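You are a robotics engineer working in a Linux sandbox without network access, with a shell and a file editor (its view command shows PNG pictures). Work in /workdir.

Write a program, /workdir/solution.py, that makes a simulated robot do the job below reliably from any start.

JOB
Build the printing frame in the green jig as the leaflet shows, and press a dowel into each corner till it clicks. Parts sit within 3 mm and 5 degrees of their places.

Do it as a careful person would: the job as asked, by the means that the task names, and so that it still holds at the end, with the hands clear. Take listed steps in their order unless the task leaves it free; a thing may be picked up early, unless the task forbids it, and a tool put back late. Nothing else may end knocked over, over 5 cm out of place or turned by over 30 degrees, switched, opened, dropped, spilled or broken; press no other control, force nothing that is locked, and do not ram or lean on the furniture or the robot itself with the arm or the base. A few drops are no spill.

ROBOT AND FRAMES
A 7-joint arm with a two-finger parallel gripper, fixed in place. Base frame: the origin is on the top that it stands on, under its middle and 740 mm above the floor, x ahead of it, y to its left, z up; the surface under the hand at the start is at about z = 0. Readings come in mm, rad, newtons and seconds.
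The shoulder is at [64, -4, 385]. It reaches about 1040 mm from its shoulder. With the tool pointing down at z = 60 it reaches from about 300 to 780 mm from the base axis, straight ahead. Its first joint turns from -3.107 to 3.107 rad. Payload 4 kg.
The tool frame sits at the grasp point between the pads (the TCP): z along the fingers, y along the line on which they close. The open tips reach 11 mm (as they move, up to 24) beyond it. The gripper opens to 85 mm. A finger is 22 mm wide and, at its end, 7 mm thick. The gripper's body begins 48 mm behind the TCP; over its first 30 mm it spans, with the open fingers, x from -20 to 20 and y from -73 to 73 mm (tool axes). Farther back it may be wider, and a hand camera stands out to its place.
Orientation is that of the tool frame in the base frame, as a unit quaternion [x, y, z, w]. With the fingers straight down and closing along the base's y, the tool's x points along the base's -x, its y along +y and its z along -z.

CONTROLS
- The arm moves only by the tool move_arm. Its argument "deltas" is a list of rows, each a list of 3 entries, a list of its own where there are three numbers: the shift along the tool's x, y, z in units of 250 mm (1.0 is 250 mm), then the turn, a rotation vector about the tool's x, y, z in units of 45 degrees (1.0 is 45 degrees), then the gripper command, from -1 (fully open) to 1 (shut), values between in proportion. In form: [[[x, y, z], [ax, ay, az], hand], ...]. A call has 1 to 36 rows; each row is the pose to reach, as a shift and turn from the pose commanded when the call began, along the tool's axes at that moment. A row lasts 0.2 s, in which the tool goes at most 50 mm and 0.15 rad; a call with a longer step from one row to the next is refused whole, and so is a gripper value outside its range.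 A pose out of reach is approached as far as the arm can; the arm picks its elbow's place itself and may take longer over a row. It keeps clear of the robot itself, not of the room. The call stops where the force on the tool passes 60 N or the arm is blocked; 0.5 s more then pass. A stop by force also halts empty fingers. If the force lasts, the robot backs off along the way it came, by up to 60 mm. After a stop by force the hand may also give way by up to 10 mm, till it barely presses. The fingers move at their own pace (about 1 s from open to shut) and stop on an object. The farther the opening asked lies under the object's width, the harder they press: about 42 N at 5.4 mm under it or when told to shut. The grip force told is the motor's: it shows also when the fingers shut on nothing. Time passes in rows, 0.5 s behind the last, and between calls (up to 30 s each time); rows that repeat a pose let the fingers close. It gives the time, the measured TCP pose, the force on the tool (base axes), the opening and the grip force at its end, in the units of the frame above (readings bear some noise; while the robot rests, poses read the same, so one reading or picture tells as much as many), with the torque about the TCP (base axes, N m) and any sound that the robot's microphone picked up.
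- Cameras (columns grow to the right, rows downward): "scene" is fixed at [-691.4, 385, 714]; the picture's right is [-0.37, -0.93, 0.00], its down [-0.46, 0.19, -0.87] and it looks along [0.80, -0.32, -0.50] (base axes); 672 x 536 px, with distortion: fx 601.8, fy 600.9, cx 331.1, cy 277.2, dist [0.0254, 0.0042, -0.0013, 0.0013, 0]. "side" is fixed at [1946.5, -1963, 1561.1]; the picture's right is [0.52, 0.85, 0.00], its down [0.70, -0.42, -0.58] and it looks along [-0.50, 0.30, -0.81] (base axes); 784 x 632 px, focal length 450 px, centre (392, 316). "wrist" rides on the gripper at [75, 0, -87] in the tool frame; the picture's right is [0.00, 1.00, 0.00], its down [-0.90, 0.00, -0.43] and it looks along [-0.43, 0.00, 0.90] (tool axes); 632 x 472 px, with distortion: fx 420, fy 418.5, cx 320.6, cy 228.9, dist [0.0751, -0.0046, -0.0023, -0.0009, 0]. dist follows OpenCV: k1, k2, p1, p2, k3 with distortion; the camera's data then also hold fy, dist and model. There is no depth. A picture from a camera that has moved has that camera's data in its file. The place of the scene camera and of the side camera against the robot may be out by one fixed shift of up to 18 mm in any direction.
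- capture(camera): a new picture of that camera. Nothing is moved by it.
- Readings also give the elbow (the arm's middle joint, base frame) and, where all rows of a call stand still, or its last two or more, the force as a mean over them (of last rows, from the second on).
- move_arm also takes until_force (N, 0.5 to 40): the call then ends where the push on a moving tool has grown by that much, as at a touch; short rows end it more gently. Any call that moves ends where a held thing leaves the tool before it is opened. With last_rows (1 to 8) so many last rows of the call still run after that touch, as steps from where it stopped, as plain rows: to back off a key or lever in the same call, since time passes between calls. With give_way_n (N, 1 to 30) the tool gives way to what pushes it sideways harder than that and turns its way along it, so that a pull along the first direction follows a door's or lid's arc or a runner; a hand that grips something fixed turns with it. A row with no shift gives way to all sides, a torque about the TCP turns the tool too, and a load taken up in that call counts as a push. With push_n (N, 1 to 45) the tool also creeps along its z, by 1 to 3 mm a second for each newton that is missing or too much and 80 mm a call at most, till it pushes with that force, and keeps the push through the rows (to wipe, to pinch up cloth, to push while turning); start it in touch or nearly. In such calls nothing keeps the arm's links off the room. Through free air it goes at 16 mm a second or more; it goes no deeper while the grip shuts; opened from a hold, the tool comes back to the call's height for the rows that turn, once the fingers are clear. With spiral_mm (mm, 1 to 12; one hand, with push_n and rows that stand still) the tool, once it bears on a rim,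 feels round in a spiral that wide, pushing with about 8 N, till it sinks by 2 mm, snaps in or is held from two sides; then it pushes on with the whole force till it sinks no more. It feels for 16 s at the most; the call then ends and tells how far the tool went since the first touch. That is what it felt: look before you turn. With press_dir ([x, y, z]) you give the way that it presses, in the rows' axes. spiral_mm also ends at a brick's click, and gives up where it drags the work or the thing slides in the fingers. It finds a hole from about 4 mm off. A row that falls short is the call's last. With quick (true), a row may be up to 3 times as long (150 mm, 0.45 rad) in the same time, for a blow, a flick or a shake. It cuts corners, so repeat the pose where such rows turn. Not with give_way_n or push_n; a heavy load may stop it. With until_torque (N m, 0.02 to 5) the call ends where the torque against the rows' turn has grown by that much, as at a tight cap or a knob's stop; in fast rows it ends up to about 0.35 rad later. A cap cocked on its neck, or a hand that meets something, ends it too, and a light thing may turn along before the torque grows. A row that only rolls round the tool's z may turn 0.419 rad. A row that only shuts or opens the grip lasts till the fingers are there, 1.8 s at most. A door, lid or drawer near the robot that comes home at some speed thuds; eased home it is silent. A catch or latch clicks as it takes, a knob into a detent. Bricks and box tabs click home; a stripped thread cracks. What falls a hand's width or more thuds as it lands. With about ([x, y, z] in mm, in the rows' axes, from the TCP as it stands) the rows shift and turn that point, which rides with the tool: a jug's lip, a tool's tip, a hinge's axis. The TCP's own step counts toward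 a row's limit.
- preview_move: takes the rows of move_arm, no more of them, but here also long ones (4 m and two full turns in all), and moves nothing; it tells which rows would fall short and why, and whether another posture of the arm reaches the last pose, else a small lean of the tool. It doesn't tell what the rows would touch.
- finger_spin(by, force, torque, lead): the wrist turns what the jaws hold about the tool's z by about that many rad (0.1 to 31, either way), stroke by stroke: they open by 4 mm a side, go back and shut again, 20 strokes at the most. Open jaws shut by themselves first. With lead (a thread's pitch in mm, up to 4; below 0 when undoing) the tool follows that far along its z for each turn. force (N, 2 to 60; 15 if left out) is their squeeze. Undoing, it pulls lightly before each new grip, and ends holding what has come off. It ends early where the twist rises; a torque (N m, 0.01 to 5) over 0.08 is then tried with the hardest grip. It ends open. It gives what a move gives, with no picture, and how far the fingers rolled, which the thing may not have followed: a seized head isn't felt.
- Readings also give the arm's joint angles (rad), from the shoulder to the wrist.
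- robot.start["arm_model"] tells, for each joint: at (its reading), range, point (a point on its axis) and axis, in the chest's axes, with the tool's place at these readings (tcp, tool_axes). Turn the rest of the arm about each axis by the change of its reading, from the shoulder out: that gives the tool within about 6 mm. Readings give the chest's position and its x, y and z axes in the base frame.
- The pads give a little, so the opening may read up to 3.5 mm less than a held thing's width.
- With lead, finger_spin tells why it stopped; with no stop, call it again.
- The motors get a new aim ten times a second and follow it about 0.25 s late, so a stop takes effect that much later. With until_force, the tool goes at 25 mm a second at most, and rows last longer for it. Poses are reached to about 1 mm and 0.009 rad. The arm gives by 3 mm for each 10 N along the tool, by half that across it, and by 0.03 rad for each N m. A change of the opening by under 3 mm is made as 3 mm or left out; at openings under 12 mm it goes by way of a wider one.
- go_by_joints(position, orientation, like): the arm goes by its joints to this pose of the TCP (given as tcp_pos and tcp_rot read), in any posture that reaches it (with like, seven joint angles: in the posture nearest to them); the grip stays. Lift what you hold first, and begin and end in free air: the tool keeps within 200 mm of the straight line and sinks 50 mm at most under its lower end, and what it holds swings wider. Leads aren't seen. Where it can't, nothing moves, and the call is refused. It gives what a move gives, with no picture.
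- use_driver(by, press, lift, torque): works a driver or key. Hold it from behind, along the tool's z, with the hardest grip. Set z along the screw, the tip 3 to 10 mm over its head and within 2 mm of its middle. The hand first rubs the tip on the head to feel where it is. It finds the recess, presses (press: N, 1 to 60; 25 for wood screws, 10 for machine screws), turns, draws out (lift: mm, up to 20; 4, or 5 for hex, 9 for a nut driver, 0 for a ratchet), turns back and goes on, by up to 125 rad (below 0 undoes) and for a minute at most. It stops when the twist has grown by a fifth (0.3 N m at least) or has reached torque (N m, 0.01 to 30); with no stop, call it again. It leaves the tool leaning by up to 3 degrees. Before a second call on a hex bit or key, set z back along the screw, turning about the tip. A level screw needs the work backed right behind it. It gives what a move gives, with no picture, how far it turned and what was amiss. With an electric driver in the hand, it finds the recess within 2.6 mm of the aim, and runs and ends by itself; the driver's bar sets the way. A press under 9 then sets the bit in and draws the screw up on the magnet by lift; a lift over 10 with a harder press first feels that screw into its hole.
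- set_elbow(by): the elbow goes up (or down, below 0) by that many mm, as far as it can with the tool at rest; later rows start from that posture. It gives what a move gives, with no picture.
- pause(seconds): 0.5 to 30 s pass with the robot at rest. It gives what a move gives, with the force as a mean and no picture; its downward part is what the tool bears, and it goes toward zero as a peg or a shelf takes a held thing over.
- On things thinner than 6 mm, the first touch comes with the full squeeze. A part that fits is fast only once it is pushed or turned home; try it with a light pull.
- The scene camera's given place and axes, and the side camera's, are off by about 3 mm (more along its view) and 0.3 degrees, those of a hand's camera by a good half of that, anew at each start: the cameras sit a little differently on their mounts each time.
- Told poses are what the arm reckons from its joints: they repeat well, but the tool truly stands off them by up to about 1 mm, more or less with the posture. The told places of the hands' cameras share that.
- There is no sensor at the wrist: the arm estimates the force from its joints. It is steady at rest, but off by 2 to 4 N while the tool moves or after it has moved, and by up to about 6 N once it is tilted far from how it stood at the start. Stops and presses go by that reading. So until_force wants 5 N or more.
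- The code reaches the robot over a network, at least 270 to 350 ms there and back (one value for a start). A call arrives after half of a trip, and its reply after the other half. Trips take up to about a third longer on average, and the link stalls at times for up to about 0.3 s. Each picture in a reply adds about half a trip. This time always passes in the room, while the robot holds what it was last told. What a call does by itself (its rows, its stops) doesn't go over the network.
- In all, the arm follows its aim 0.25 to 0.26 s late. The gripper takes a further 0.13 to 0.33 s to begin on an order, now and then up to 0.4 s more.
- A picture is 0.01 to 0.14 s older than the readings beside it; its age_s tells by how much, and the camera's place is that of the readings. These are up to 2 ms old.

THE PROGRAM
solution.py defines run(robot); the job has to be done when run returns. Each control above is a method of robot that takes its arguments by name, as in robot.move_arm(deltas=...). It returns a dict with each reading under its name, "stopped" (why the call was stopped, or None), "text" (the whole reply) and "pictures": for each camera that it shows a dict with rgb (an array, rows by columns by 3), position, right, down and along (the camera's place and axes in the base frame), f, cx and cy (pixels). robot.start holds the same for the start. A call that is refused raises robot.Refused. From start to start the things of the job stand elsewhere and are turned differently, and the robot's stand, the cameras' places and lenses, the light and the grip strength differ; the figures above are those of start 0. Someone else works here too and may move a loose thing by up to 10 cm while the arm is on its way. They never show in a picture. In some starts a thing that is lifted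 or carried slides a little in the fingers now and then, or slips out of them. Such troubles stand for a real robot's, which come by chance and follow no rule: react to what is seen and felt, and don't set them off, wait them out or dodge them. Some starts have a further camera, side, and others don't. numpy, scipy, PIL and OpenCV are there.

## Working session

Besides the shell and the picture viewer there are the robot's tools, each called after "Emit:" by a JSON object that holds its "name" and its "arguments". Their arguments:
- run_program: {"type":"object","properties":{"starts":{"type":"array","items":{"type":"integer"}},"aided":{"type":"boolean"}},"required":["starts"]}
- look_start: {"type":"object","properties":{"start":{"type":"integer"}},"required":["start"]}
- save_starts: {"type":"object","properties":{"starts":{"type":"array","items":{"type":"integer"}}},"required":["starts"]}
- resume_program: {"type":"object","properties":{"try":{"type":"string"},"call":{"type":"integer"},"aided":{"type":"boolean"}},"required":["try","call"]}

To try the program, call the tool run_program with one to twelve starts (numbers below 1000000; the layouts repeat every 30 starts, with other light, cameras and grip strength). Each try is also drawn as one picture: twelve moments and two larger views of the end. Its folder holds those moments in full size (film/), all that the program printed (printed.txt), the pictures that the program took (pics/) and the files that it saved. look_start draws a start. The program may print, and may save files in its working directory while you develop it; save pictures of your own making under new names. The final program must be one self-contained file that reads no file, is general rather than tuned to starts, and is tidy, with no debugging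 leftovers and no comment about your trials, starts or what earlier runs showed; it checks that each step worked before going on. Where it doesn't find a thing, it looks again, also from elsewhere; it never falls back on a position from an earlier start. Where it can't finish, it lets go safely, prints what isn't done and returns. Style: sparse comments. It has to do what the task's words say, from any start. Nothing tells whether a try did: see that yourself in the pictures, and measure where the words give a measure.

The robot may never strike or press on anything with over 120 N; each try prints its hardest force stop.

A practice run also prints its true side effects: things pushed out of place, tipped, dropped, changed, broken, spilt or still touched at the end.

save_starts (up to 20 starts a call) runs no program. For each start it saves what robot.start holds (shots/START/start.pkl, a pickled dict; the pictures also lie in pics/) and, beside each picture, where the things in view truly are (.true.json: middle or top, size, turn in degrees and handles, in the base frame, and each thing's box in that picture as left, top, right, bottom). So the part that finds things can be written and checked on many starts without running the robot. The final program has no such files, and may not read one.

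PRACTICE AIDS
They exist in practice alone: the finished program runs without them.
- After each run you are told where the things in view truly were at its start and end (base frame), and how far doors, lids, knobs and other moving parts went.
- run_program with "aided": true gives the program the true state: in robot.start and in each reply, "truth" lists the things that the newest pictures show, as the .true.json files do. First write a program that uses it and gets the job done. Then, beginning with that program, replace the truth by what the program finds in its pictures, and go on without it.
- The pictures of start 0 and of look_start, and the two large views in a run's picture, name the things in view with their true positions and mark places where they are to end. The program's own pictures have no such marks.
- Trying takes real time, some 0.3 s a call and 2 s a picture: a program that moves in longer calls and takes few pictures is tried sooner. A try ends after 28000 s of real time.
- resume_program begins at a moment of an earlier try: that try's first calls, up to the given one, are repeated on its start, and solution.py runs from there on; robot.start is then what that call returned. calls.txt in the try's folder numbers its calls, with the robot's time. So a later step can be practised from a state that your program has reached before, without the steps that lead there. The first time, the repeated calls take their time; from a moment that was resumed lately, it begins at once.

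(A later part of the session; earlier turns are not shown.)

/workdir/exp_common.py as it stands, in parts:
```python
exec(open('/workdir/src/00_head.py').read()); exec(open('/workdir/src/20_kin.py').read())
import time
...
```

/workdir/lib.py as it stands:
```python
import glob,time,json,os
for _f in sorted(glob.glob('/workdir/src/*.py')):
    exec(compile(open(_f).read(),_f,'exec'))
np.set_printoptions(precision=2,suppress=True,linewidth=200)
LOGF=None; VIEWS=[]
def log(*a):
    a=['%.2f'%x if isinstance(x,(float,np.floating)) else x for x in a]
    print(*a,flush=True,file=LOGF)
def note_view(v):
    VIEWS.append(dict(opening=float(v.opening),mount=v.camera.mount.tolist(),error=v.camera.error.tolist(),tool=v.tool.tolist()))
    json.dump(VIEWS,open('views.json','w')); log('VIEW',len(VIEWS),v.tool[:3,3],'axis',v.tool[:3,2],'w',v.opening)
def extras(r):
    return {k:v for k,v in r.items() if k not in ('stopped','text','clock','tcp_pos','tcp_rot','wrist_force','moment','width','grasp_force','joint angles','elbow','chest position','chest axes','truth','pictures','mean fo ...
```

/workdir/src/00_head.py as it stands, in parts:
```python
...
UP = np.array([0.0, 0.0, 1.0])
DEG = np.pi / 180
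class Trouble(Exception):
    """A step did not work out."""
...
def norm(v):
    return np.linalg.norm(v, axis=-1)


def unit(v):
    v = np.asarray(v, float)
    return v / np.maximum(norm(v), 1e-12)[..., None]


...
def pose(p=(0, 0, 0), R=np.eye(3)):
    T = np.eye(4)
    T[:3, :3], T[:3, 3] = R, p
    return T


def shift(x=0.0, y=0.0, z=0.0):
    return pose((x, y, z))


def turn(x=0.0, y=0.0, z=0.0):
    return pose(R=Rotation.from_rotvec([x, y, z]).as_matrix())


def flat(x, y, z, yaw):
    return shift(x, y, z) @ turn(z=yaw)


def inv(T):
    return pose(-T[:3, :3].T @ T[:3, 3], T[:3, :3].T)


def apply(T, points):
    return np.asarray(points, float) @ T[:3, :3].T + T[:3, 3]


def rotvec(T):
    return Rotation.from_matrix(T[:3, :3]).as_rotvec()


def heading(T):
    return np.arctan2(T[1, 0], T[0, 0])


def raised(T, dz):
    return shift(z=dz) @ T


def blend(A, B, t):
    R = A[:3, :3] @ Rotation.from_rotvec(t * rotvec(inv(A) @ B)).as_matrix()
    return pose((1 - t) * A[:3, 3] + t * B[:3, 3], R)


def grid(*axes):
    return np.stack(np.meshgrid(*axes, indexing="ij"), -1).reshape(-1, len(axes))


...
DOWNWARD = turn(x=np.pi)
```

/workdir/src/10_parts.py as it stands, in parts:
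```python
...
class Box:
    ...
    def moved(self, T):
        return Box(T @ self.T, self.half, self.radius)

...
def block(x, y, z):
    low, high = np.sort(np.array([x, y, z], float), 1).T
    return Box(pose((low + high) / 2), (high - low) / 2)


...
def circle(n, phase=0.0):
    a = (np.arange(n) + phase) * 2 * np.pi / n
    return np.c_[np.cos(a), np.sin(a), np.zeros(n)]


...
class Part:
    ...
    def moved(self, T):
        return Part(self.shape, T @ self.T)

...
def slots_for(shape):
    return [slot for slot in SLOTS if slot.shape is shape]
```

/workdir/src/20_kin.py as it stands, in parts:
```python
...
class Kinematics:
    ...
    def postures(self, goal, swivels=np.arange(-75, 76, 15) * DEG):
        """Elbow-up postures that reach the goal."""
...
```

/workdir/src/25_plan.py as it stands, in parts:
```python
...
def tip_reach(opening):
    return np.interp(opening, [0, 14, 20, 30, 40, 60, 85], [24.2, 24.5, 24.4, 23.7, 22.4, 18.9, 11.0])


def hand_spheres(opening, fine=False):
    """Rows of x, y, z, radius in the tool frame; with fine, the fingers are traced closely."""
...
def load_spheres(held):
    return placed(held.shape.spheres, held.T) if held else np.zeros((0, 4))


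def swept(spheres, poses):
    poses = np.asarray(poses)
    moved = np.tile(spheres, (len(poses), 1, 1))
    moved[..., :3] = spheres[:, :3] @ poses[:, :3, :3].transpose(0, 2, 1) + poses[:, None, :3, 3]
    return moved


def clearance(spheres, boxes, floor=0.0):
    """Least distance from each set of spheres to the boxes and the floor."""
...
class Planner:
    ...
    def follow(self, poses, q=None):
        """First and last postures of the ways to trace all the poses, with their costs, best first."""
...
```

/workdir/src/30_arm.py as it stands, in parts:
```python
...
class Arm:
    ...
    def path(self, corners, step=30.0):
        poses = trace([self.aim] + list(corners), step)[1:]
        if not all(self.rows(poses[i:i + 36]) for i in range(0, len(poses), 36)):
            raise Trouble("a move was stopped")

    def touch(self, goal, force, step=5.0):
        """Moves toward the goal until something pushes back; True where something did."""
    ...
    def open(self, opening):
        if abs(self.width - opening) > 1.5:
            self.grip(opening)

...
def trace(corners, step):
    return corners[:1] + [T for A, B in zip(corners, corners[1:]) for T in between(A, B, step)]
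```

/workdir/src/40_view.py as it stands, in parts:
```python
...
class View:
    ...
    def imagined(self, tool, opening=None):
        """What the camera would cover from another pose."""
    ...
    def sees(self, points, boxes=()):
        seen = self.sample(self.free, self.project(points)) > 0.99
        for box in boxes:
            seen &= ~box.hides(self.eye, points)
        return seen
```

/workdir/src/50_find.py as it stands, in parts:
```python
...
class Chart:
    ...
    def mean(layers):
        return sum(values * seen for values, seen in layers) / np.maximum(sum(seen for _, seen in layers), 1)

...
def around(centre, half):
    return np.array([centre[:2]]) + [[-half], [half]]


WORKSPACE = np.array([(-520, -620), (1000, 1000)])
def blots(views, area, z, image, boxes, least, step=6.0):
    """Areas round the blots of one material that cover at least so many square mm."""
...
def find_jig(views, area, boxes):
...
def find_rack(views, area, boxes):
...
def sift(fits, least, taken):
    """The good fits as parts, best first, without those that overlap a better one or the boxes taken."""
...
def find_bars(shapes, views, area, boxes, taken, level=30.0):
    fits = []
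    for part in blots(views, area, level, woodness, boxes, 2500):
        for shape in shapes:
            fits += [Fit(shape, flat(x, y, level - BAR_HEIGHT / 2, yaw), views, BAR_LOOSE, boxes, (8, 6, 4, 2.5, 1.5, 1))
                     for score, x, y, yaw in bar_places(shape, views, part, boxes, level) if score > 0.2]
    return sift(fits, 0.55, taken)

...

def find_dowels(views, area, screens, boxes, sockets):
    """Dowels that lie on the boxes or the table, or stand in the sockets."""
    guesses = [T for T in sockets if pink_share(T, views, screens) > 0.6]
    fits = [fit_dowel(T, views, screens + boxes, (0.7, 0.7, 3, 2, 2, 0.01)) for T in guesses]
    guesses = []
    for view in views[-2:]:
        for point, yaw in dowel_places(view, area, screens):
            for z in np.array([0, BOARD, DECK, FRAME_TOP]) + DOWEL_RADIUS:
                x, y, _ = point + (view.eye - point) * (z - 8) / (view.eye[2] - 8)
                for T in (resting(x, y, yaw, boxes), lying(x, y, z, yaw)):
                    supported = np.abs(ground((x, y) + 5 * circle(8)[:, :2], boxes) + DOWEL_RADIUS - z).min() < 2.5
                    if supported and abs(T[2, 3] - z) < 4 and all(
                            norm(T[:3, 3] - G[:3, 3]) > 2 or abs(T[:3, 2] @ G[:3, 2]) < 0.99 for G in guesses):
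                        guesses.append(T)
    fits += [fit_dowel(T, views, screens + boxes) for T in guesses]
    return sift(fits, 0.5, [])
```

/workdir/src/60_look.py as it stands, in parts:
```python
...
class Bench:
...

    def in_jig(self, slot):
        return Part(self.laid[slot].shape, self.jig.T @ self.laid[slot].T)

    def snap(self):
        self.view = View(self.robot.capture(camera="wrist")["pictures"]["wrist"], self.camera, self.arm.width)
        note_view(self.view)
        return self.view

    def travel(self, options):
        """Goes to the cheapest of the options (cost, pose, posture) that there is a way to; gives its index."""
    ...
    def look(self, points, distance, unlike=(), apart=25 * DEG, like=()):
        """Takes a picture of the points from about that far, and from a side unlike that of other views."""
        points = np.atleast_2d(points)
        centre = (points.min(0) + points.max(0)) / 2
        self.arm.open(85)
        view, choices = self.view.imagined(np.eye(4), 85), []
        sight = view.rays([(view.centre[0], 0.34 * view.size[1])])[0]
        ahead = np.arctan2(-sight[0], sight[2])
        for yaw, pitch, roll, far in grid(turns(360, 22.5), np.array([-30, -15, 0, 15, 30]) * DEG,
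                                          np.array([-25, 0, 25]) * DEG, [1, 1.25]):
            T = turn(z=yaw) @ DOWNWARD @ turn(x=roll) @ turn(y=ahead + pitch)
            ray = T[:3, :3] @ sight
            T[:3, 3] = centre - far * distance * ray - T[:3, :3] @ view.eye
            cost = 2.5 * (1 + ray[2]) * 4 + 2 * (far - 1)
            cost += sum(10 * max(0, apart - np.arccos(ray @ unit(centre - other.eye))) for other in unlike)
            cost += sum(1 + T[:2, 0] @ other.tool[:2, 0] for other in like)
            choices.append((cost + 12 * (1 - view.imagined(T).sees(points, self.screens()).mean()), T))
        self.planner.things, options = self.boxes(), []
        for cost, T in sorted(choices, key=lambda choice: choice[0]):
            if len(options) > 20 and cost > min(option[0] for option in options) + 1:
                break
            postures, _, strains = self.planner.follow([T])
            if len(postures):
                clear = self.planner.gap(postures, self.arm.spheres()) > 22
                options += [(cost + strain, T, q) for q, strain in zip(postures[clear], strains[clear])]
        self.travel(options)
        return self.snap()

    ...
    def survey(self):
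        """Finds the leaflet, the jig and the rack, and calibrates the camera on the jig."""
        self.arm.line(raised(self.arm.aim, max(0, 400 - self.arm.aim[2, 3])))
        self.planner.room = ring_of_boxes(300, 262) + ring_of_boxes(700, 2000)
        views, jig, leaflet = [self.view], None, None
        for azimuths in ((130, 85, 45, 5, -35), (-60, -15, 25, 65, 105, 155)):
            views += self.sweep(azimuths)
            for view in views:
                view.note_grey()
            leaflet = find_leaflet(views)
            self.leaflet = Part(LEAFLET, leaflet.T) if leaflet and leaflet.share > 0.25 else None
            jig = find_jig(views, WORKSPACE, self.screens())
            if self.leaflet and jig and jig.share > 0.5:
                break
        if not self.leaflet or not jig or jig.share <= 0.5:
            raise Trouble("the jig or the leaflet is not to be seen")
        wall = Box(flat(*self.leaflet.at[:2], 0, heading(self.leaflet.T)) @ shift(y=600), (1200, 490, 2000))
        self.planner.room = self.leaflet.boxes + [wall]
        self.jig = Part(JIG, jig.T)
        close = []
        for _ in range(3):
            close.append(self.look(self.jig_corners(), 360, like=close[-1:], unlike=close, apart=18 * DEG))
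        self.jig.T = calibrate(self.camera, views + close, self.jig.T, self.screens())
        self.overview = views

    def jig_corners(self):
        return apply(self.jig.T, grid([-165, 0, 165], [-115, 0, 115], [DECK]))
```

```bash
cd /workdir && python3 - <<'E'
def sub(f,a,b,n=1):
    s=open(f).read(); assert a in s,(f,a); open(f,'w').write(s.replace(a,b,n))
sub('src/60_look.py','''        self.arm.open(85)
        view, choices = self.view.imagined(np.eye(4), 85), []
''','''        if not self.arm.held:
            self.arm.open(85)
        view, choices = self.view.imagined(np.eye(4), self.arm.width), []
''')
sub('src/60_look.py','''    def in_jig(self, slot):
        return Part(self.laid[slot].shape, self.jig.T @ self.laid[slot].T)
''','''    def in_jig(self, slot):
        return self.laid.get(slot, slot).moved(self.jig.T)

    def carried(self, view):
        return self.arm.held.moved(view.tool).boxes if self.arm.held else []
''')
sub('src/60_look.py','''        self.overview = views

    def jig_corners(self):
        return apply(self.jig.T, grid([-165, 0, 165], [-115, 0, 115], [DECK]))
''','''        self.jig.T = levelled(self.jig.T)
        return views

    def jig_corners(self):
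        return apply(self.jig.T, grid([-165, 0, 165], [-115, 0, 115], [DECK]))

    def take_stock(self, views):
        """Looks closely at whatever the views show of wood."""
        screens = self.screens() + self.jig.boxes
        rack = find_rack(views, WORKSPACE, screens)
        self.rack = Part(RACK, levelled(rack.T)) if rack and rack.share > 0.5 else None
        for area in blots(views, WORKSPACE, 15, woodness, screens, 2500):
            if self.within_reach(area.mean(0)):
                self.scan(area)

    def within_reach(self, xy):
        point = np.r_[xy, 30, 0][None]
        return 130 < norm(xy - self.arm.kin.shoulder[:2]) < 900 and clearance(point, self.planner.room) > 0

    def scan(self, area):
        """Looks at an area from above and notes the loose parts in it."""
        view = self.look(grid(*np.linspace(*area, 4).T, [15]), np.clip(0.65 * norm(area[1] - area[0]), 270, 400))
        area = area + [[-100], [100]]
        screens = self.screens() + self.carried(view)
        self.loose = [part for part in self.loose if not view.sees(part.at[None], screens)[0]]
        self.check_rack(view, area)
        taken = [box for slot in self.laid for box in self.in_jig(slot).boxes]
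        taken += [box for part in self.loose for box in part.boxes]
        rack = [block((-14, 14), (-95, 95), (0, 40)).moved(self.rack.T)] if self.rack else []
        bars = find_bars(self.wanted(LONG, SHORT), [view], area, screens, taken + rack)
        self.loose += bars
        sockets = [self.rack.T @ shift(0, y, 23) for y in (-75, -25, 25, 75)] if self.rack else []
        self.loose += find_dowels([view], area, screens, self.boxes(), sockets, taken)
        for part in self.loose:
            log("loose", part.shape.name, part.at, np.degrees(Rotation.from_matrix(part.T[:3, :3]).as_euler("ZYX")))

    def wanted(self, *shapes):
        return [shape for shape in shapes if any(slot not in self.laid for slot in slots_for(shape))]

    def check_rack(self, view, area):
        if self.rack and not view.sees(apply(self.rack.T, [(0, -60, 18), (0, 60, 18)])).all():
            return
        boxes = self.screens() + self.jig.boxes + self.carried(view)
        fit = self.rack and Fit(RACK, self.rack.T, [view], (3, 3, 0.5, 0.05, 0.05, 1), boxes)
        if not fit or fit.share < 0.45:
            fit = find_rack([view], area, boxes)
        log("rack fit", fit and (fit.share, fit.T[:3, 3]))
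        if fit and fit.share > 0.45:
            self.rack = Part(RACK, levelled(fit.T))

    def refit_jig(self, view, loose=(3, 3, 0.4, 0.05, 0.05, 1), hidden=()):
        boxes = self.screens() + self.boxes(but=[self.jig]) + self.carried(view) + list(hidden)
        return Fit(JIG, self.jig.T, [view], loose, boxes)

    def inspect(self, expected=()):
        """Looks at the jig from above and notes where it stands."""
        hidden = [box for slot in expected for box in self.in_jig(slot).boxes]
        view = self.look(self.jig_corners(), 330)
        fit = self.refit_jig(view, hidden=hidden)
        log("inspect jig", fit.share, fit.T[:3, 3], heading(fit.T) / DEG)
        if fit.share < 0.55:
            views = [self.look(self.jig_corners(), 560, unlike=[view]), view]
            fit = find_jig(views, around(self.jig.at, 420), self.screens())
            if not fit or fit.share < 0.4:
                raise Trouble("the jig is not to be seen")
            twin = np.cos(heading(fit.T) - heading(self.jig.T)) < 0
            self.jig.T = levelled(fit.T) @ turn(z=np.pi * twin)
            view = self.look(self.jig_corners(), 330)
            fit = self.refit_jig(view, hidden=hidden)
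        self.jig.T = levelled(fit.T)
        return view
''')
sub('src/00_head.py','def raised(','''def levelled(T):
    return flat(T[0, 3], T[1, 3], 0, heading(T))


def raised(''')
sub('src/50_find.py','def find_dowels(views, area, screens, boxes, sockets):','def find_dowels(views, area, screens, boxes, sockets, taken):')
sub('src/50_find.py','return sift(fits, 0.5, [])','return sift(fits, 0.5, taken)')
E
cat > src/70_hands.py <<'E'


# ---------------------------------------------------------------- taking and carrying

class Grip:
    """A way to take a part: the tool's pose in the part's frame, and how the part then sits in the tool."""

    def __init__(self, cost, shape, tool, opening, aligned=None):
        self.cost, self.tool, self.opening = cost, tool, opening
        self.held = Part(shape, inv(tool if aligned is None else aligned))


class Leg:
    """A way from free air to a working pose and out again, with the postures that trace it."""

    def __init__(self, way_in, way_out, first, last, cost):
        self.way_in, self.way_out, self.T = way_in, way_out, way_out[0]
        self.first, self.last, self.cost = first, last, cost


def fingertips(pitch, width, roll=0.0):
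    """Pose of a tool that points down, with the lowest corners of its pads at the origin's height."""
    return (shift(z=11 * abs(np.sin(pitch))) @ turn(x=roll) @ DOWNWARD @ turn(y=pitch) @ shift(z=-tip_reach(width)))


def least_gap(spheres, corners, boxes, step=12.0, floor=0.0):
    return clearance(swept(spheres, trace(list(corners), step)), boxes, floor).min()


class Hands(Bench):
    """Takes parts up and brings them to their places."""

    def way_up(self, T, spheres, boxes, high):
        """Corners of a clear way from T into free air; it slides out low from under whatever overhangs."""
        fixed, up = self.planner.fixed(), unit(UP - T[:3, 1] * T[2, 1])
        low = pose(17 * up) @ T
        if least_gap(spheres, [T, low], fixed, floor=-np.inf) < 4:
            return None
        for reach in (0, 30, 60, 100, 150):
            ways = [[T, low, pose(reach * side + 15 * up) @ low, pose(reach * side + high * up) @ T]
                    for side in circle(12 if reach else 1)]
            ways = [way for way in ways if least_gap(spheres, way[-1:], fixed) > 18]
            gaps = [min(least_gap(spheres, way[1:], fixed) - 4, least_gap(spheres, way[1:], boxes) + 10 * (reach == 0) - 2)
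                    for way in ways]
            if max(gaps, default=0) > 0:
                return ways[np.argmax(gaps)]
        return None

    def leg(self, T, coming, leaving, boxes, high=80):
        """A leg to the tool pose T; coming and leaving are the opening and the part held on either way."""
        if not len(self.arm.kin.postures(T)):
            return None
        ways, crowding = [], 0.0
        up = unit(UP - T[:3, 1] * T[2, 1])
        for opening, held in (coming, leaving):
            hand = hand_spheres(opening, fine=True)
            gap = least_gap(hand, [pose(up) @ T, pose(40 * up) @ T], boxes, 4)
            if gap < 1.2:
                return None
            crowding = max(crowding, 5 - least_gap(hand, [pose(5 * up) @ T, pose(20 * up) @ T], boxes, 5))
            ways.append(self.way_up(T, np.r_[hand, load_spheres(held)], boxes, high))
            if ways[-1] is None:
                return None
        way_in, way_out = ways[0][::-1], ways[1]
        first, last, cost = self.planner.follow(trace(way_in + way_out[1:], 45))
        return Leg(way_in, way_out, first, last, cost + 0.5 * crowding) if len(first) else None

    def legs_for(self, held, goals, opening):
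        """Legs that put the held part at one of the goals."""
        legs = [self.leg(goal @ inv(held.T), (held.shape.width, held), (opening, None), self.boxes(but=[self.target]))
                for goal in goals]
        return [leg for leg in legs if leg]

    def choose(self, part, grips, goals, opening):
        """The cheapest grip that takes the part and can also put it at a goal, with its leg; or None."""
        self.target = part
        boxes, best, known = self.boxes(but=[part]), None, {}
        for grip in sorted(grips, key=lambda grip: grip.cost):
            if best and grip.cost > best[0] - 1.2:
                break
            key = grip.held.T.round(2).tobytes()
            if known.get(key) == []:
                continue
            pick = self.leg(part.T @ grip.tool, (grip.opening, None), (part.shape.width, grip.held), boxes)
            if not pick:
                continue
            if key not in known:
                known[key] = self.legs_for(grip.held, goals(grip.held), opening)
            if known[key]:
                first, cost = (np.concatenate([getattr(leg, name) for leg in known[key]]) for name in ("first", "cost"))
                pick.cost += (cost + 0.3 * np.abs(pick.last[:, None] - first).max(2)).min(1)
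                if not best or grip.cost + pick.cost.min() < best[0]:
                    best = grip.cost + pick.cost.min(), grip, pick
        log("choose", best and (best[0], best[1].cost, best[1].held.T[:3, 3], best[2].T[:3, 2], len(known)))
        return best

    def enter(self, legs):
        """Goes to the start of the cheapest leg."""
        options = [(cost, leg.way_in[0], q) for leg in legs for q, cost in zip(leg.first, leg.cost)]
        return [leg for leg in legs for _ in leg.first][self.travel(options)]

    def close_on(self, part, grip):
        self.arm.grip(0)
        if not -4.5 < self.arm.width - part.shape.width < 3:
            raise Trouble("the fingers did not close on the " + part.shape.name)
        self.loose.remove(part)
        self.arm.held = grip.held

    def check_hold(self):
        if not -4.5 < self.arm.width - self.arm.held.shape.width < 3:
            raise Trouble("the " + self.arm.held.shape.name + " left the fingers")

    def release(self, opening):
        self.arm.grip(opening)
        self.arm.held = None
E
cat > src/75_bars.py <<'E'


# ---------------------------------------------------------------- bars

BAR_RELEASE = 39.0


def bar_grips(shape):
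    """Grips across the bar. Those toward the camera's end show the hole and the jig's stops in one picture."""
    offsets = {56: 0, 64: 0.3, 45: 0.8, 15: 2.5, -25: 3} if shape is LONG else {28: 0, 42: 0.3, 15: 1, -10: 2.5, -35: 3}
    grips = []
    for offset, depth, pitch, roll, opening, flip in grid(list(offsets), [15, 11], [0, -12, 12, -24, 24, -35, 35],
                                                          [0, -8, 8, -16, 16, -24, 24], [46, 37], [0, np.pi]):
        cost = offsets[offset] + (depth < 15) * 0.6 + abs(pitch) / 25 + abs(roll) / 3.5 + (opening < 40) * 1.2
        at = turn(z=flip) @ shift(offset, 0, BAR_HEIGHT / 2 - depth)
        if roll == 0 or opening > 40:
            grips.append(Grip(cost, shape, at @ fingertips(pitch * DEG, BAR_WIDTH, roll * DEG), opening,
                              turn(z=-flip) @ at @ fingertips(pitch * DEG, BAR_WIDTH)))
    return grips


def misfit(shape, A, B):
    """How far the ends of a bar at B lie from those at A: along, across and above it."""
    ends = np.array([(-0.5, 0, 0), (0.5, 0, 0)]) * shape.length
    D = inv(A) @ B
    return np.abs(apply(D @ turn(z=np.pi * (D[0, 0] < 0)), ends) - ends).max(0)


class Bars(Hands):
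    """Lays the bars."""

    def bar_goal(self, slot):
        """Where a bar belongs in the jig; a short one also follows the holes of the long ones."""
        if slot.shape is LONG:
            return slot.T
        holes = [apply(self.laid[bar].T, (np.sign(slot.at[0]) * LONG.hole_at, 0, 0)) for bar in slots_for(LONG)]
        x, y, _ = np.mean(holes, 0)
        return blend(slot.T, flat(x, y, slot.at[2], np.arctan2(*(holes[1] - holes[0])[1::-1])), 0.6)

    def bar_goals(self, slot):
        return [self.jig.T @ self.bar_goal(slot) @ turn(z=twin) for twin in (0, np.pi)]

    def take_bar(self, bar, slot):
        for _ in range(3):
            choice = self.choose(bar, bar_grips(bar.shape), lambda held: self.bar_goals(slot), BAR_RELEASE)
            if not choice:
                raise Trouble("no grip reaches the " + bar.shape.name)
            _, grip, leg = choice
            self.arm.open(grip.opening)
            self.enter([leg])
            views = bar.views[-1:] + [self.snap()]
            fit = Fit(bar.shape, bar.T, views, (3, 3, 2, 2, 1, 1.5), self.screens() + self.boxes(but=[bar]))
            log("hover fit", fit.last_share, fit.T[:3, 3], misfit(bar.shape, bar.T, fit.T), fit.spread)
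            if fit.last_share < 0.6:
                raise Trouble("the " + bar.shape.name + " has been moved")
            change, bar.T, bar.views = fit.T @ inv(bar.T), fit.T, views
            if norm(apply(change, leg.T[:3, 3]) - leg.T[:3, 3]) < 3:
                break
        self.arm.path([change @ T for T in leg.way_in[:-2]])
        if self.arm.touch(change @ leg.T, 10):
            raise Trouble("the fingers met something beside the " + bar.shape.name)
        self.close_on(bar, grip)
        self.arm.path([change @ T for T in leg.way_out[1:]], 15)
        self.check_hold()

    def gauge_bar(self, view):
        """Measures how the bar sits in the fingers."""
        self.check_hold()
        held, best = self.arm.held, None
        for along, pitch in [(0, 0)] + list(grid([0, -7, 7, -16, 16], [0, -7, 7, -16, 16]))[1:]:
            pads = shift(z=15) @ turn(y=pitch * DEG) @ shift(z=-15)
            fit = Fit(held.shape, view.tool @ pads @ held.T @ shift(along), [view], (3, 0.7, 1.5, 1, 1.5, 0.7))
            best = fit if not best or fit.share > best.share + 0.03 else best
            if best.share > 0.85:
                break
        log("gauge", best.share, best.count, misfit(held.shape, view.tool @ held.T, best.T), (inv(held.T) @ inv(view.tool) @ best.T)[:3, 3],
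            np.degrees(rotvec(inv(held.T) @ inv(view.tool) @ best.T)), best.spread)
        if best.share > 0.55:
            held.T = inv(view.tool) @ best.T
        return view.tool @ held.T

    def line_up(self, slot, height):
        """Brings the held bar over its place by sight; False where the jig is not where it was."""
        for _ in range(5):
            view = self.snap()
            bar = self.gauge_bar(view)
            jig = self.refit_jig(view, (1.5, 1.5, 0.6, 0.1, 0.1, 0.15))
            log("jig in hand view", jig.share, jig.count, (inv(self.jig.T) @ jig.T)[:3, 3], np.degrees(rotvec(inv(self.jig.T) @ jig.T)), jig.spread)
            if jig.share < 0.45:
                return False
            goal = raised(jig.T @ self.bar_goal(slot), height)
            goal = goal @ turn(z=np.pi * (goal[:3, 0] @ bar[:3, 0] < 0))
            off = misfit(slot.shape, goal, bar)
            log("line up", off)
            if off[:2].max() < 0.25 and off[2] < 1.5:
                break
            self.arm.path([goal @ inv(bar) @ self.arm.aim], 10)
        return True

    def put_bar(self, slot):
        for _ in range(4):
            legs = self.legs_for(self.arm.held, self.bar_goals(slot), BAR_RELEASE)
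            if not legs:
                raise Trouble("the " + slot.shape.name + " cannot be laid in this grip")
            leg, planned = self.enter(legs), self.arm.held.T
            self.gauge_bar(self.snap())
            if misfit(slot.shape, planned, self.arm.held.T).max() > 4:
                continue
            self.arm.path(leg.way_in[1:-1], 15)
            if not self.line_up(slot, 17):
                self.arm.path(leg.way_in[-2::-1])
                self.inspect()
                continue
            hover = self.arm.aim
            self.arm.touch(raised(hover, -19), 7, 3)
            bar = self.gauge_bar(self.snap())
            off = misfit(slot.shape, self.jig.T @ slot.T, bar)
            log("set down", off)
            self.release(BAR_RELEASE)
            self.arm.path(leg.way_out[1:])
            return
        raise Trouble("the " + slot.shape.name + " did not go into its place")

    def check_bar(self, slot):
        view = self.inspect([slot])
        fit = Fit(slot.shape, self.jig.T @ slot.T, [view], (1.5, 1.5, 0.5, 0.3, 0.1, 0.6), self.screens() + self.boxes(), (4, 2.5, 1.5, 1))
        off = misfit(slot.shape, self.jig.T @ slot.T, fit.T)
        log("check", fit.share, off, (inv(self.jig.T) @ fit.T)[:3, 3])
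        if fit.share > 0.7 and off.max() < 2:
            self.laid[slot] = Part(slot.shape, inv(self.jig.T) @ fit.T)
        return slot in self.laid
E
cat > solution.py <<'E'
exec(open('/workdir/lib.py').read())
def run(robot):
    global LOGF
    LOGF=open('log.txt','w')
    b=Bars(robot); t=time.time(); b.take_stock(b.survey()); log('survey time',time.time()-t)
    for slot in SLOTS[:4]:
        log('=====',slot.shape.name,slot.at)
        bar=min((p for p in b.loose if p.shape is slot.shape),key=lambda p:norm(p.at-b.jig.at))
        b.take_bar(bar,slot); b.put_bar(slot)
        if not b.check_bar(slot): print('not seated'); return
    print('done',time.time()-t)
E
python3 -c "exec(open('lib.py').read()); print(len(bar_grips(LONG)),len(LONG.spheres))"
```

```text
1120 92
```

Emit:
{"name": "run_program", "arguments": {"starts": [0,1]}}

```text
start 0: the program ran to its end; ended at 129 s after 59 calls; force stops 0; side effects: none; picture: runs/011_start0/film.png
truly, at the start (base frame, mm): frame jig middle [258.0, 201.0, 16.0], turned -88.0 degrees; long frame bar middle [-39.0, 315.0, 18.0], turned 91.0 degrees; short frame bar middle [596.0, 247.0, 18.0], turned 95.0 degrees; long frame bar middle [27.0, 316.0, 18.0], turned 91.0 degrees; short frame bar middle [658.0, 253.0, 18.0], turned 95.0 degrees; beech dowel middle [513.0, 187.0, 11.0], turned 178.0 degrees; beech dowel middle [540.0, 345.0, 11.0], turned 34.0 degrees; beech dowel middle [559.0, 133.0, 11.0], turned 63.0 degrees; beech dowel middle [557.0, 174.0, 11.0], turned 1.0 degrees; frame leaflet middle [331.0, 508.0, 133.0], turned -2.0 degrees; dowel board middle [595.0, 247.0, 9.0], turned 5.0 degrees
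truly, at the end (base frame, mm): frame jig middle [258.0, 201.0, 16.0], turned -88.0 degrees; long frame bar middle [-39.0, 315.0, 18.0], turned 91.0 degrees; short frame bar middle [596.0, 247.0, 18.0], turned 95.0 degrees; long frame bar middle [345.0, 204.0, 33.0], turned 92.0 degrees; short frame bar middle [658.0, 253.0, 18.0], turned 95.0 degrees; beech dowel middle [513.0, 187.0, 11.0], turned 178.0 degrees; beech dowel middle [540.0, 345.0, 11.0], turned 34.0 degrees; beech dowel middle [559.0, 133.0, 11.0], turned 63.0 degrees; frame leaflet middle [331.0, 508.0, 133.0], turned -2.0 degrees; dowel board middle [595.0, 247.0, 9.0], turned 5.0 degrees
not seated

start 1: the program ran to its end; ended at 221 s after 121 calls; force stops 0; side effects: none; picture: runs/011_start1/film.png
truly, at the start (base frame, mm): frame jig middle [429.0, -73.0, 16.0], turned 60.0 degrees; long frame bar middle [224.0, 254.0, 18.0], turned 46.0 degrees; short frame bar middle [687.0, -239.0, 18.0], turned 30.0 degrees; long frame bar middle [329.0, 276.0, 18.0], turned -139.0 degrees; short frame bar middle [702.0, -298.0, 18.0], turned -149.0 degrees; beech dowel middle [668.0, -211.0, 11.0], turned -110.0 degrees; beech dowel middle [707.0, -182.0, 11.0], turned -79.0 degrees; beech dowel middle [565.0, -236.0, 11.0], turned -123.0 degrees; beech dowel middle [719.0, -145.0, 23.0], turned 30.0 degrees; frame leaflet middle [661.0, 168.0, 133.0], turned -44.0 degrees
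truly, at the end (base frame, mm): frame jig middle [429.0, -73.0, 16.0], turned 60.0 degrees; long frame bar middle [355.0, -29.0, 33.0], turned 60.0 degrees; short frame bar middle [361.0, -192.0, 38.0], turned -28.0 degrees; long frame bar middle [504.0, -116.0, 33.0], turned 60.0 degrees; short frame bar middle [702.0, -298.0, 18.0], turned -149.0 degrees; beech dowel middle [668.0, -211.0, 11.0], turned -113.0 degrees; beech dowel middle [707.0, -182.0, 11.0], turned -77.0 degrees; beech dowel middle [565.0, -236.0, 11.0], turned -132.0 degrees; beech dowel middle [719.0, -145.0, 23.0], turned 30.0 degrees; frame leaflet middle [661.0, 168.0, 133.0], turned -44.0 degrees
truly, parts that move: brown mailer front wall turns from 90 (shut) to 0 (open) degrees: 0 at the start, 0 to 0 on the way, 0 at the end; brown mailer right front ear turns from 90 (shut) to 0 (open) degrees: -0 at the start, -0 to -0 on the way, -0 at the end
not seated
```

```bash
cd /workdir && grep -v "sift" runs/011_start0/log.txt | sed -n '/survey time/,$p' | cut -c1-220; grep -E "loose|rack fit" runs/011_start0/log.txt
```

```text
survey time 65.20
===== long bar [  0. -86.  32.]
choose (np.float64(1.0654008263291996), np.float64(0.0), array([-56.  ,   0.  ,  20.84]), array([-0.02,  0.02, -1.  ]), 1)
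   . 74.90 [572.  201.7 180. ] [ 0.11  0.26 -0.96] F [ 2.3 -1.1 -1.5] w 46.40  
   . 78.30 [375.8 324.  162.2] [-0.1   0.09 -0.99] F [ 1.2 -1.4 -0.7] w 46.40  
   . 81.50 [197.5 367.1 143.8] [-0.07 -0.05 -1.  ] F [ 1.3  0.5 -0.9] w 46.40  
   . 84.90 [ 28.2 372.8 125.4] [-0.02  0.02 -1.  ] F [ 1.6  1.7 -1.4] w 46.40  
VIEW 11 [ 28.35 372.58 126.1 ] axis [-0.02  0.02 -1.  ] w 46.40
hover fit 0.99 [ 26.28 316.3   20.87] [0.56 1.34 5.64] [0.05 0.05 0.18 0.24 0.08 0.02]
choose (np.float64(1.0665488479184686), np.float64(0.0), array([-56.  ,   0.  ,  20.84]), array([-0.01,  0.  , -1.  ]), 1)
   . 87.20 [ 25.7 372.8 121.8] [-0.01  0.01 -1.  ] F [ 1.   1.5 -0.4] w 46.40  
VIEW 12 [ 25.62 372.54 122.53] axis [-0.01  0.   -1.  ] w 46.40
hover fit 1.00 [ 26.25 316.17  20.84] [0.13 0.09 0.74] [0.05 0.05 0.22 0.22 0.09 0.01]
   . 90.00 [ 26.3 373.3  73.6] [-0. -0. -1.] F [ 1.4  0.4 -1.5] w 46.40  
   . 92.20 [ 25.8 372.7  41.7] [-0. -0. -1.] F [ 1.9 -3.2 -0.9] w 46.40  
   . 93.90 [ 25.9 372.5  41.8] [-0. -0. -1.] F [ 1.8 -2.1  0.5] w 27.90  
   . 98.10 [ 25.6 472.5 121.2] [-0. -0. -1.] F [ 1.6  0.1 -0.3] w 27.90  
   . 101.20 [104. 392. 202.] [ 0.04  0.08 -1.  ] F [ 0.9 -0.2 -2.8] w 27.90  
   . 103.80 [341.6 259.4 132.4] [-0. -0. -1.] F [ 1.1  0.4 -3.4] w 27.90  
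VIEW 13 [341.83 259.31 132.76] axis [ 0. -0. -1.] w 27.90
gauge 1.00 68 [0.22 1.05 1.46] [-0.22  0.48 -1.27] [-0.1   0.07 -0.22] [0.04 0.07 0.29 0.24 0.15 0.03]
   . 106.20 [341.5 259.1  69.3] [ 0.  0. -1.] F [ 0.  -0.7 -1.3] w 27.90  
VIEW 14 [341.19 259.19  69.98] axis [-0. -0. -1.] w 27.90
gauge 1.00 68 [0.02 0.07 0.58] [0.02 0.07 0.44] [-0.02  0.06  0.  ] [0.04 0.07 0.29 0.24 0.15 0.03]
jig in hand view 0.90 18 [ 0.78 -0.14  0.77] [-0.07 -0.04  0.12] [0.16 0.22 0.5  0.1  0.1  0.08]
line up [1.44 1.4  2.09]
   . 107.90 [342.2 261.5  71.2] [-0. -0. -1.] F [-0.1 -0.4 -1.3] w 27.90  
VIEW 15 [342.86 261.45  71.73] axis [-0. -0. -1.] w 27.90
gauge 1.00 68 [0.01 0.01 0.09] [-0.01 -0.    0.03] [0.   0.02 0.  ] [0.04 0.07 0.29 0.24 0.15 0.03]
jig in hand view 0.85 17 [ 0.61 -0.57  0.51] [-0.08 -0.02  0.1 ] [0.18 0.23 0.49 0.09 0.1  0.09]
line up [0.94 0.74 0.96]
   . 109.50 [341.9 259.9  70.6] [ 0.    0.01 -1.  ] F [-0.1 -0.4 -1.6] w 27.90  
VIEW 16 [341.94 259.88  71.44] axis [ 0.    0.01 -1.  ] w 27.90
gauge 1.00 68 [0.   0.01 0.04] [-0.   -0.01  0.03] [-0.  0.  0.] [0.04 0.07 0.29 0.24 0.15 0.03]
jig in hand view 0.85 17 [ 0.72 -0.43  0.52] [-0.06 -0.02  0.1 ] [0.16 0.23 0.55 0.1  0.1  0.08]
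line up [0.48 0.84 1.2 ]
   . 111.20 [341.9 259.9  70.5] [-0.  0. -1.] F [ 0.2 -0.8 -2.4] w 27.90  
VIEW 17 [342.1  260.01  70.94] axis [-0.  0. -1.] w 27.90
gauge 1.00 68 [0.   0.02 0.01] [-0.    0.   -0.01] [ 0.02 -0.    0.  ] [0.04 0.07 0.29 0.24 0.15 0.03]
jig in hand view 0.85 17 [ 0.76 -0.53  0.53] [-0.06 -0.02  0.09] [0.16 0.23 0.55 0.1  0.1  0.08]
line up [0.54 0.99 0.57]
   . 112.90 [342.3 261.2  71.2] [-0.  0. -1.] F [ 0.3 -1.1 -1.6] w 27.90  
VIEW 18 [342.35 260.9   72.03] axis [-0.  0. -1.] w 27.90
gauge 1.00 68 [0.   0.02 0.06] [-0.   -0.01 -0.01] [-0.01 -0.02  0.  ] [0.04 0.07 0.29 0.24 0.15 0.03]
jig in hand view 0.90 18 [ 0.61 -0.3   0.77] [-0.09 -0.03  0.14] [0.16 0.22 0.53 0.09 0.1  0.08]
line up [0.44 0.53 0.39]
   . 114.50 [342.3 261.1  71.2] [-0.    0.01 -1.  ] F [ 0.2 -1.2 -1.7] w 27.90  
   . 117.00 [342.1 260.3  56.3] [-0. -0. -1.] F [-0.1  1.5 -1.1] w 27.90 stopped in row 7: the force on the tool changed by as much as was aske {'stopped in row 7': "the force on the tool changed by as much as was asked;
   . 118.40 [342.2 260.6  56.3] [-0. -0. -1.] F [-0.1  0.7 -4.1] w 27.90 stopped in row 2: the force on the tool changed by as much as was aske {'stopped in row 2': "the force on the tool changed by as much as was asked;
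VIEW 19 [342.3  260.23  57.22] axis [-0. -0. -1.] w 27.90
gauge 1.00 68 [0.   0.14 0.06] [-0.   -0.03  0.06] [ 0.12 -0.    0.04] [0.04 0.07 0.29 0.24 0.15 0.03]
set down [0.47 0.26 4.33]
   . 120.40 [342.2 260.4  56.2] [-0. -0. -1.] F [ 0.   1.  -2.7] w 39.20  
   . 122.00 [342.2 259.  133.7] [ 0.  0. -1.] F [ 0.  -0.4 -3.3] w 39.20  
   . 123.90 [341.4 259.2 132.9] [-0. -0. -1.] F [ 0.  -0.5 -2.9] w 85.10  
   . 127.90 [292.9 199.8 328.9] [ 0.02 -0.   -1.  ] F [ 0.7 -0.5 -1.3] w 85.10  
VIEW 20 [293.   199.72 329.09] axis [ 0.02 -0.   -1.  ] w 85.10
inspect jig 0.90 [258.2  200.54   1.73] 92.27
check 1.00 [0.02 0.61 2.83] [  0.02 -86.52  34.8 ]
loose long bar [-38.86 315.26  20.44] [91.1   0.11  0.54]
loose long bar [ 27.5  316.8   23.71] [90.99 -1.17  1.27]
rack fit (np.float64(0.8932806324110671), array([530.13, 240.76,   1.51]))
loose long bar [-38.86 315.26  20.44] [91.1   0.11  0.54]
loose long bar [ 27.5  316.8   23.71] [90.99 -1.17  1.27]
loose short bar [596.01 246.41  20.21] [95.06 -0.36 -0.36]
loose short bar [658.42 251.29  17.98] [95.05  0.08 -0.33]
loose dowel [510.41 183.39   4.57] [88.36 86.17  1.64]
loose dowel [557.37 128.73   6.07] [154.07  86.78   1.93]
loose dowel [557.68 130.71  10.75] [154.19  86.62   1.81]
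loose dowel [556.73 172.39   9.23] [90.95 87.85 -0.95]
loose dowel [539.22 345.79   9.7 ] [ -54.77   88.48 -179.23]
loose dowel [515.99 187.56  23.58] [86.14 71.84  3.86]
loose dowel [512.06 184.86  10.25] [87.68 82.92  2.32]
```

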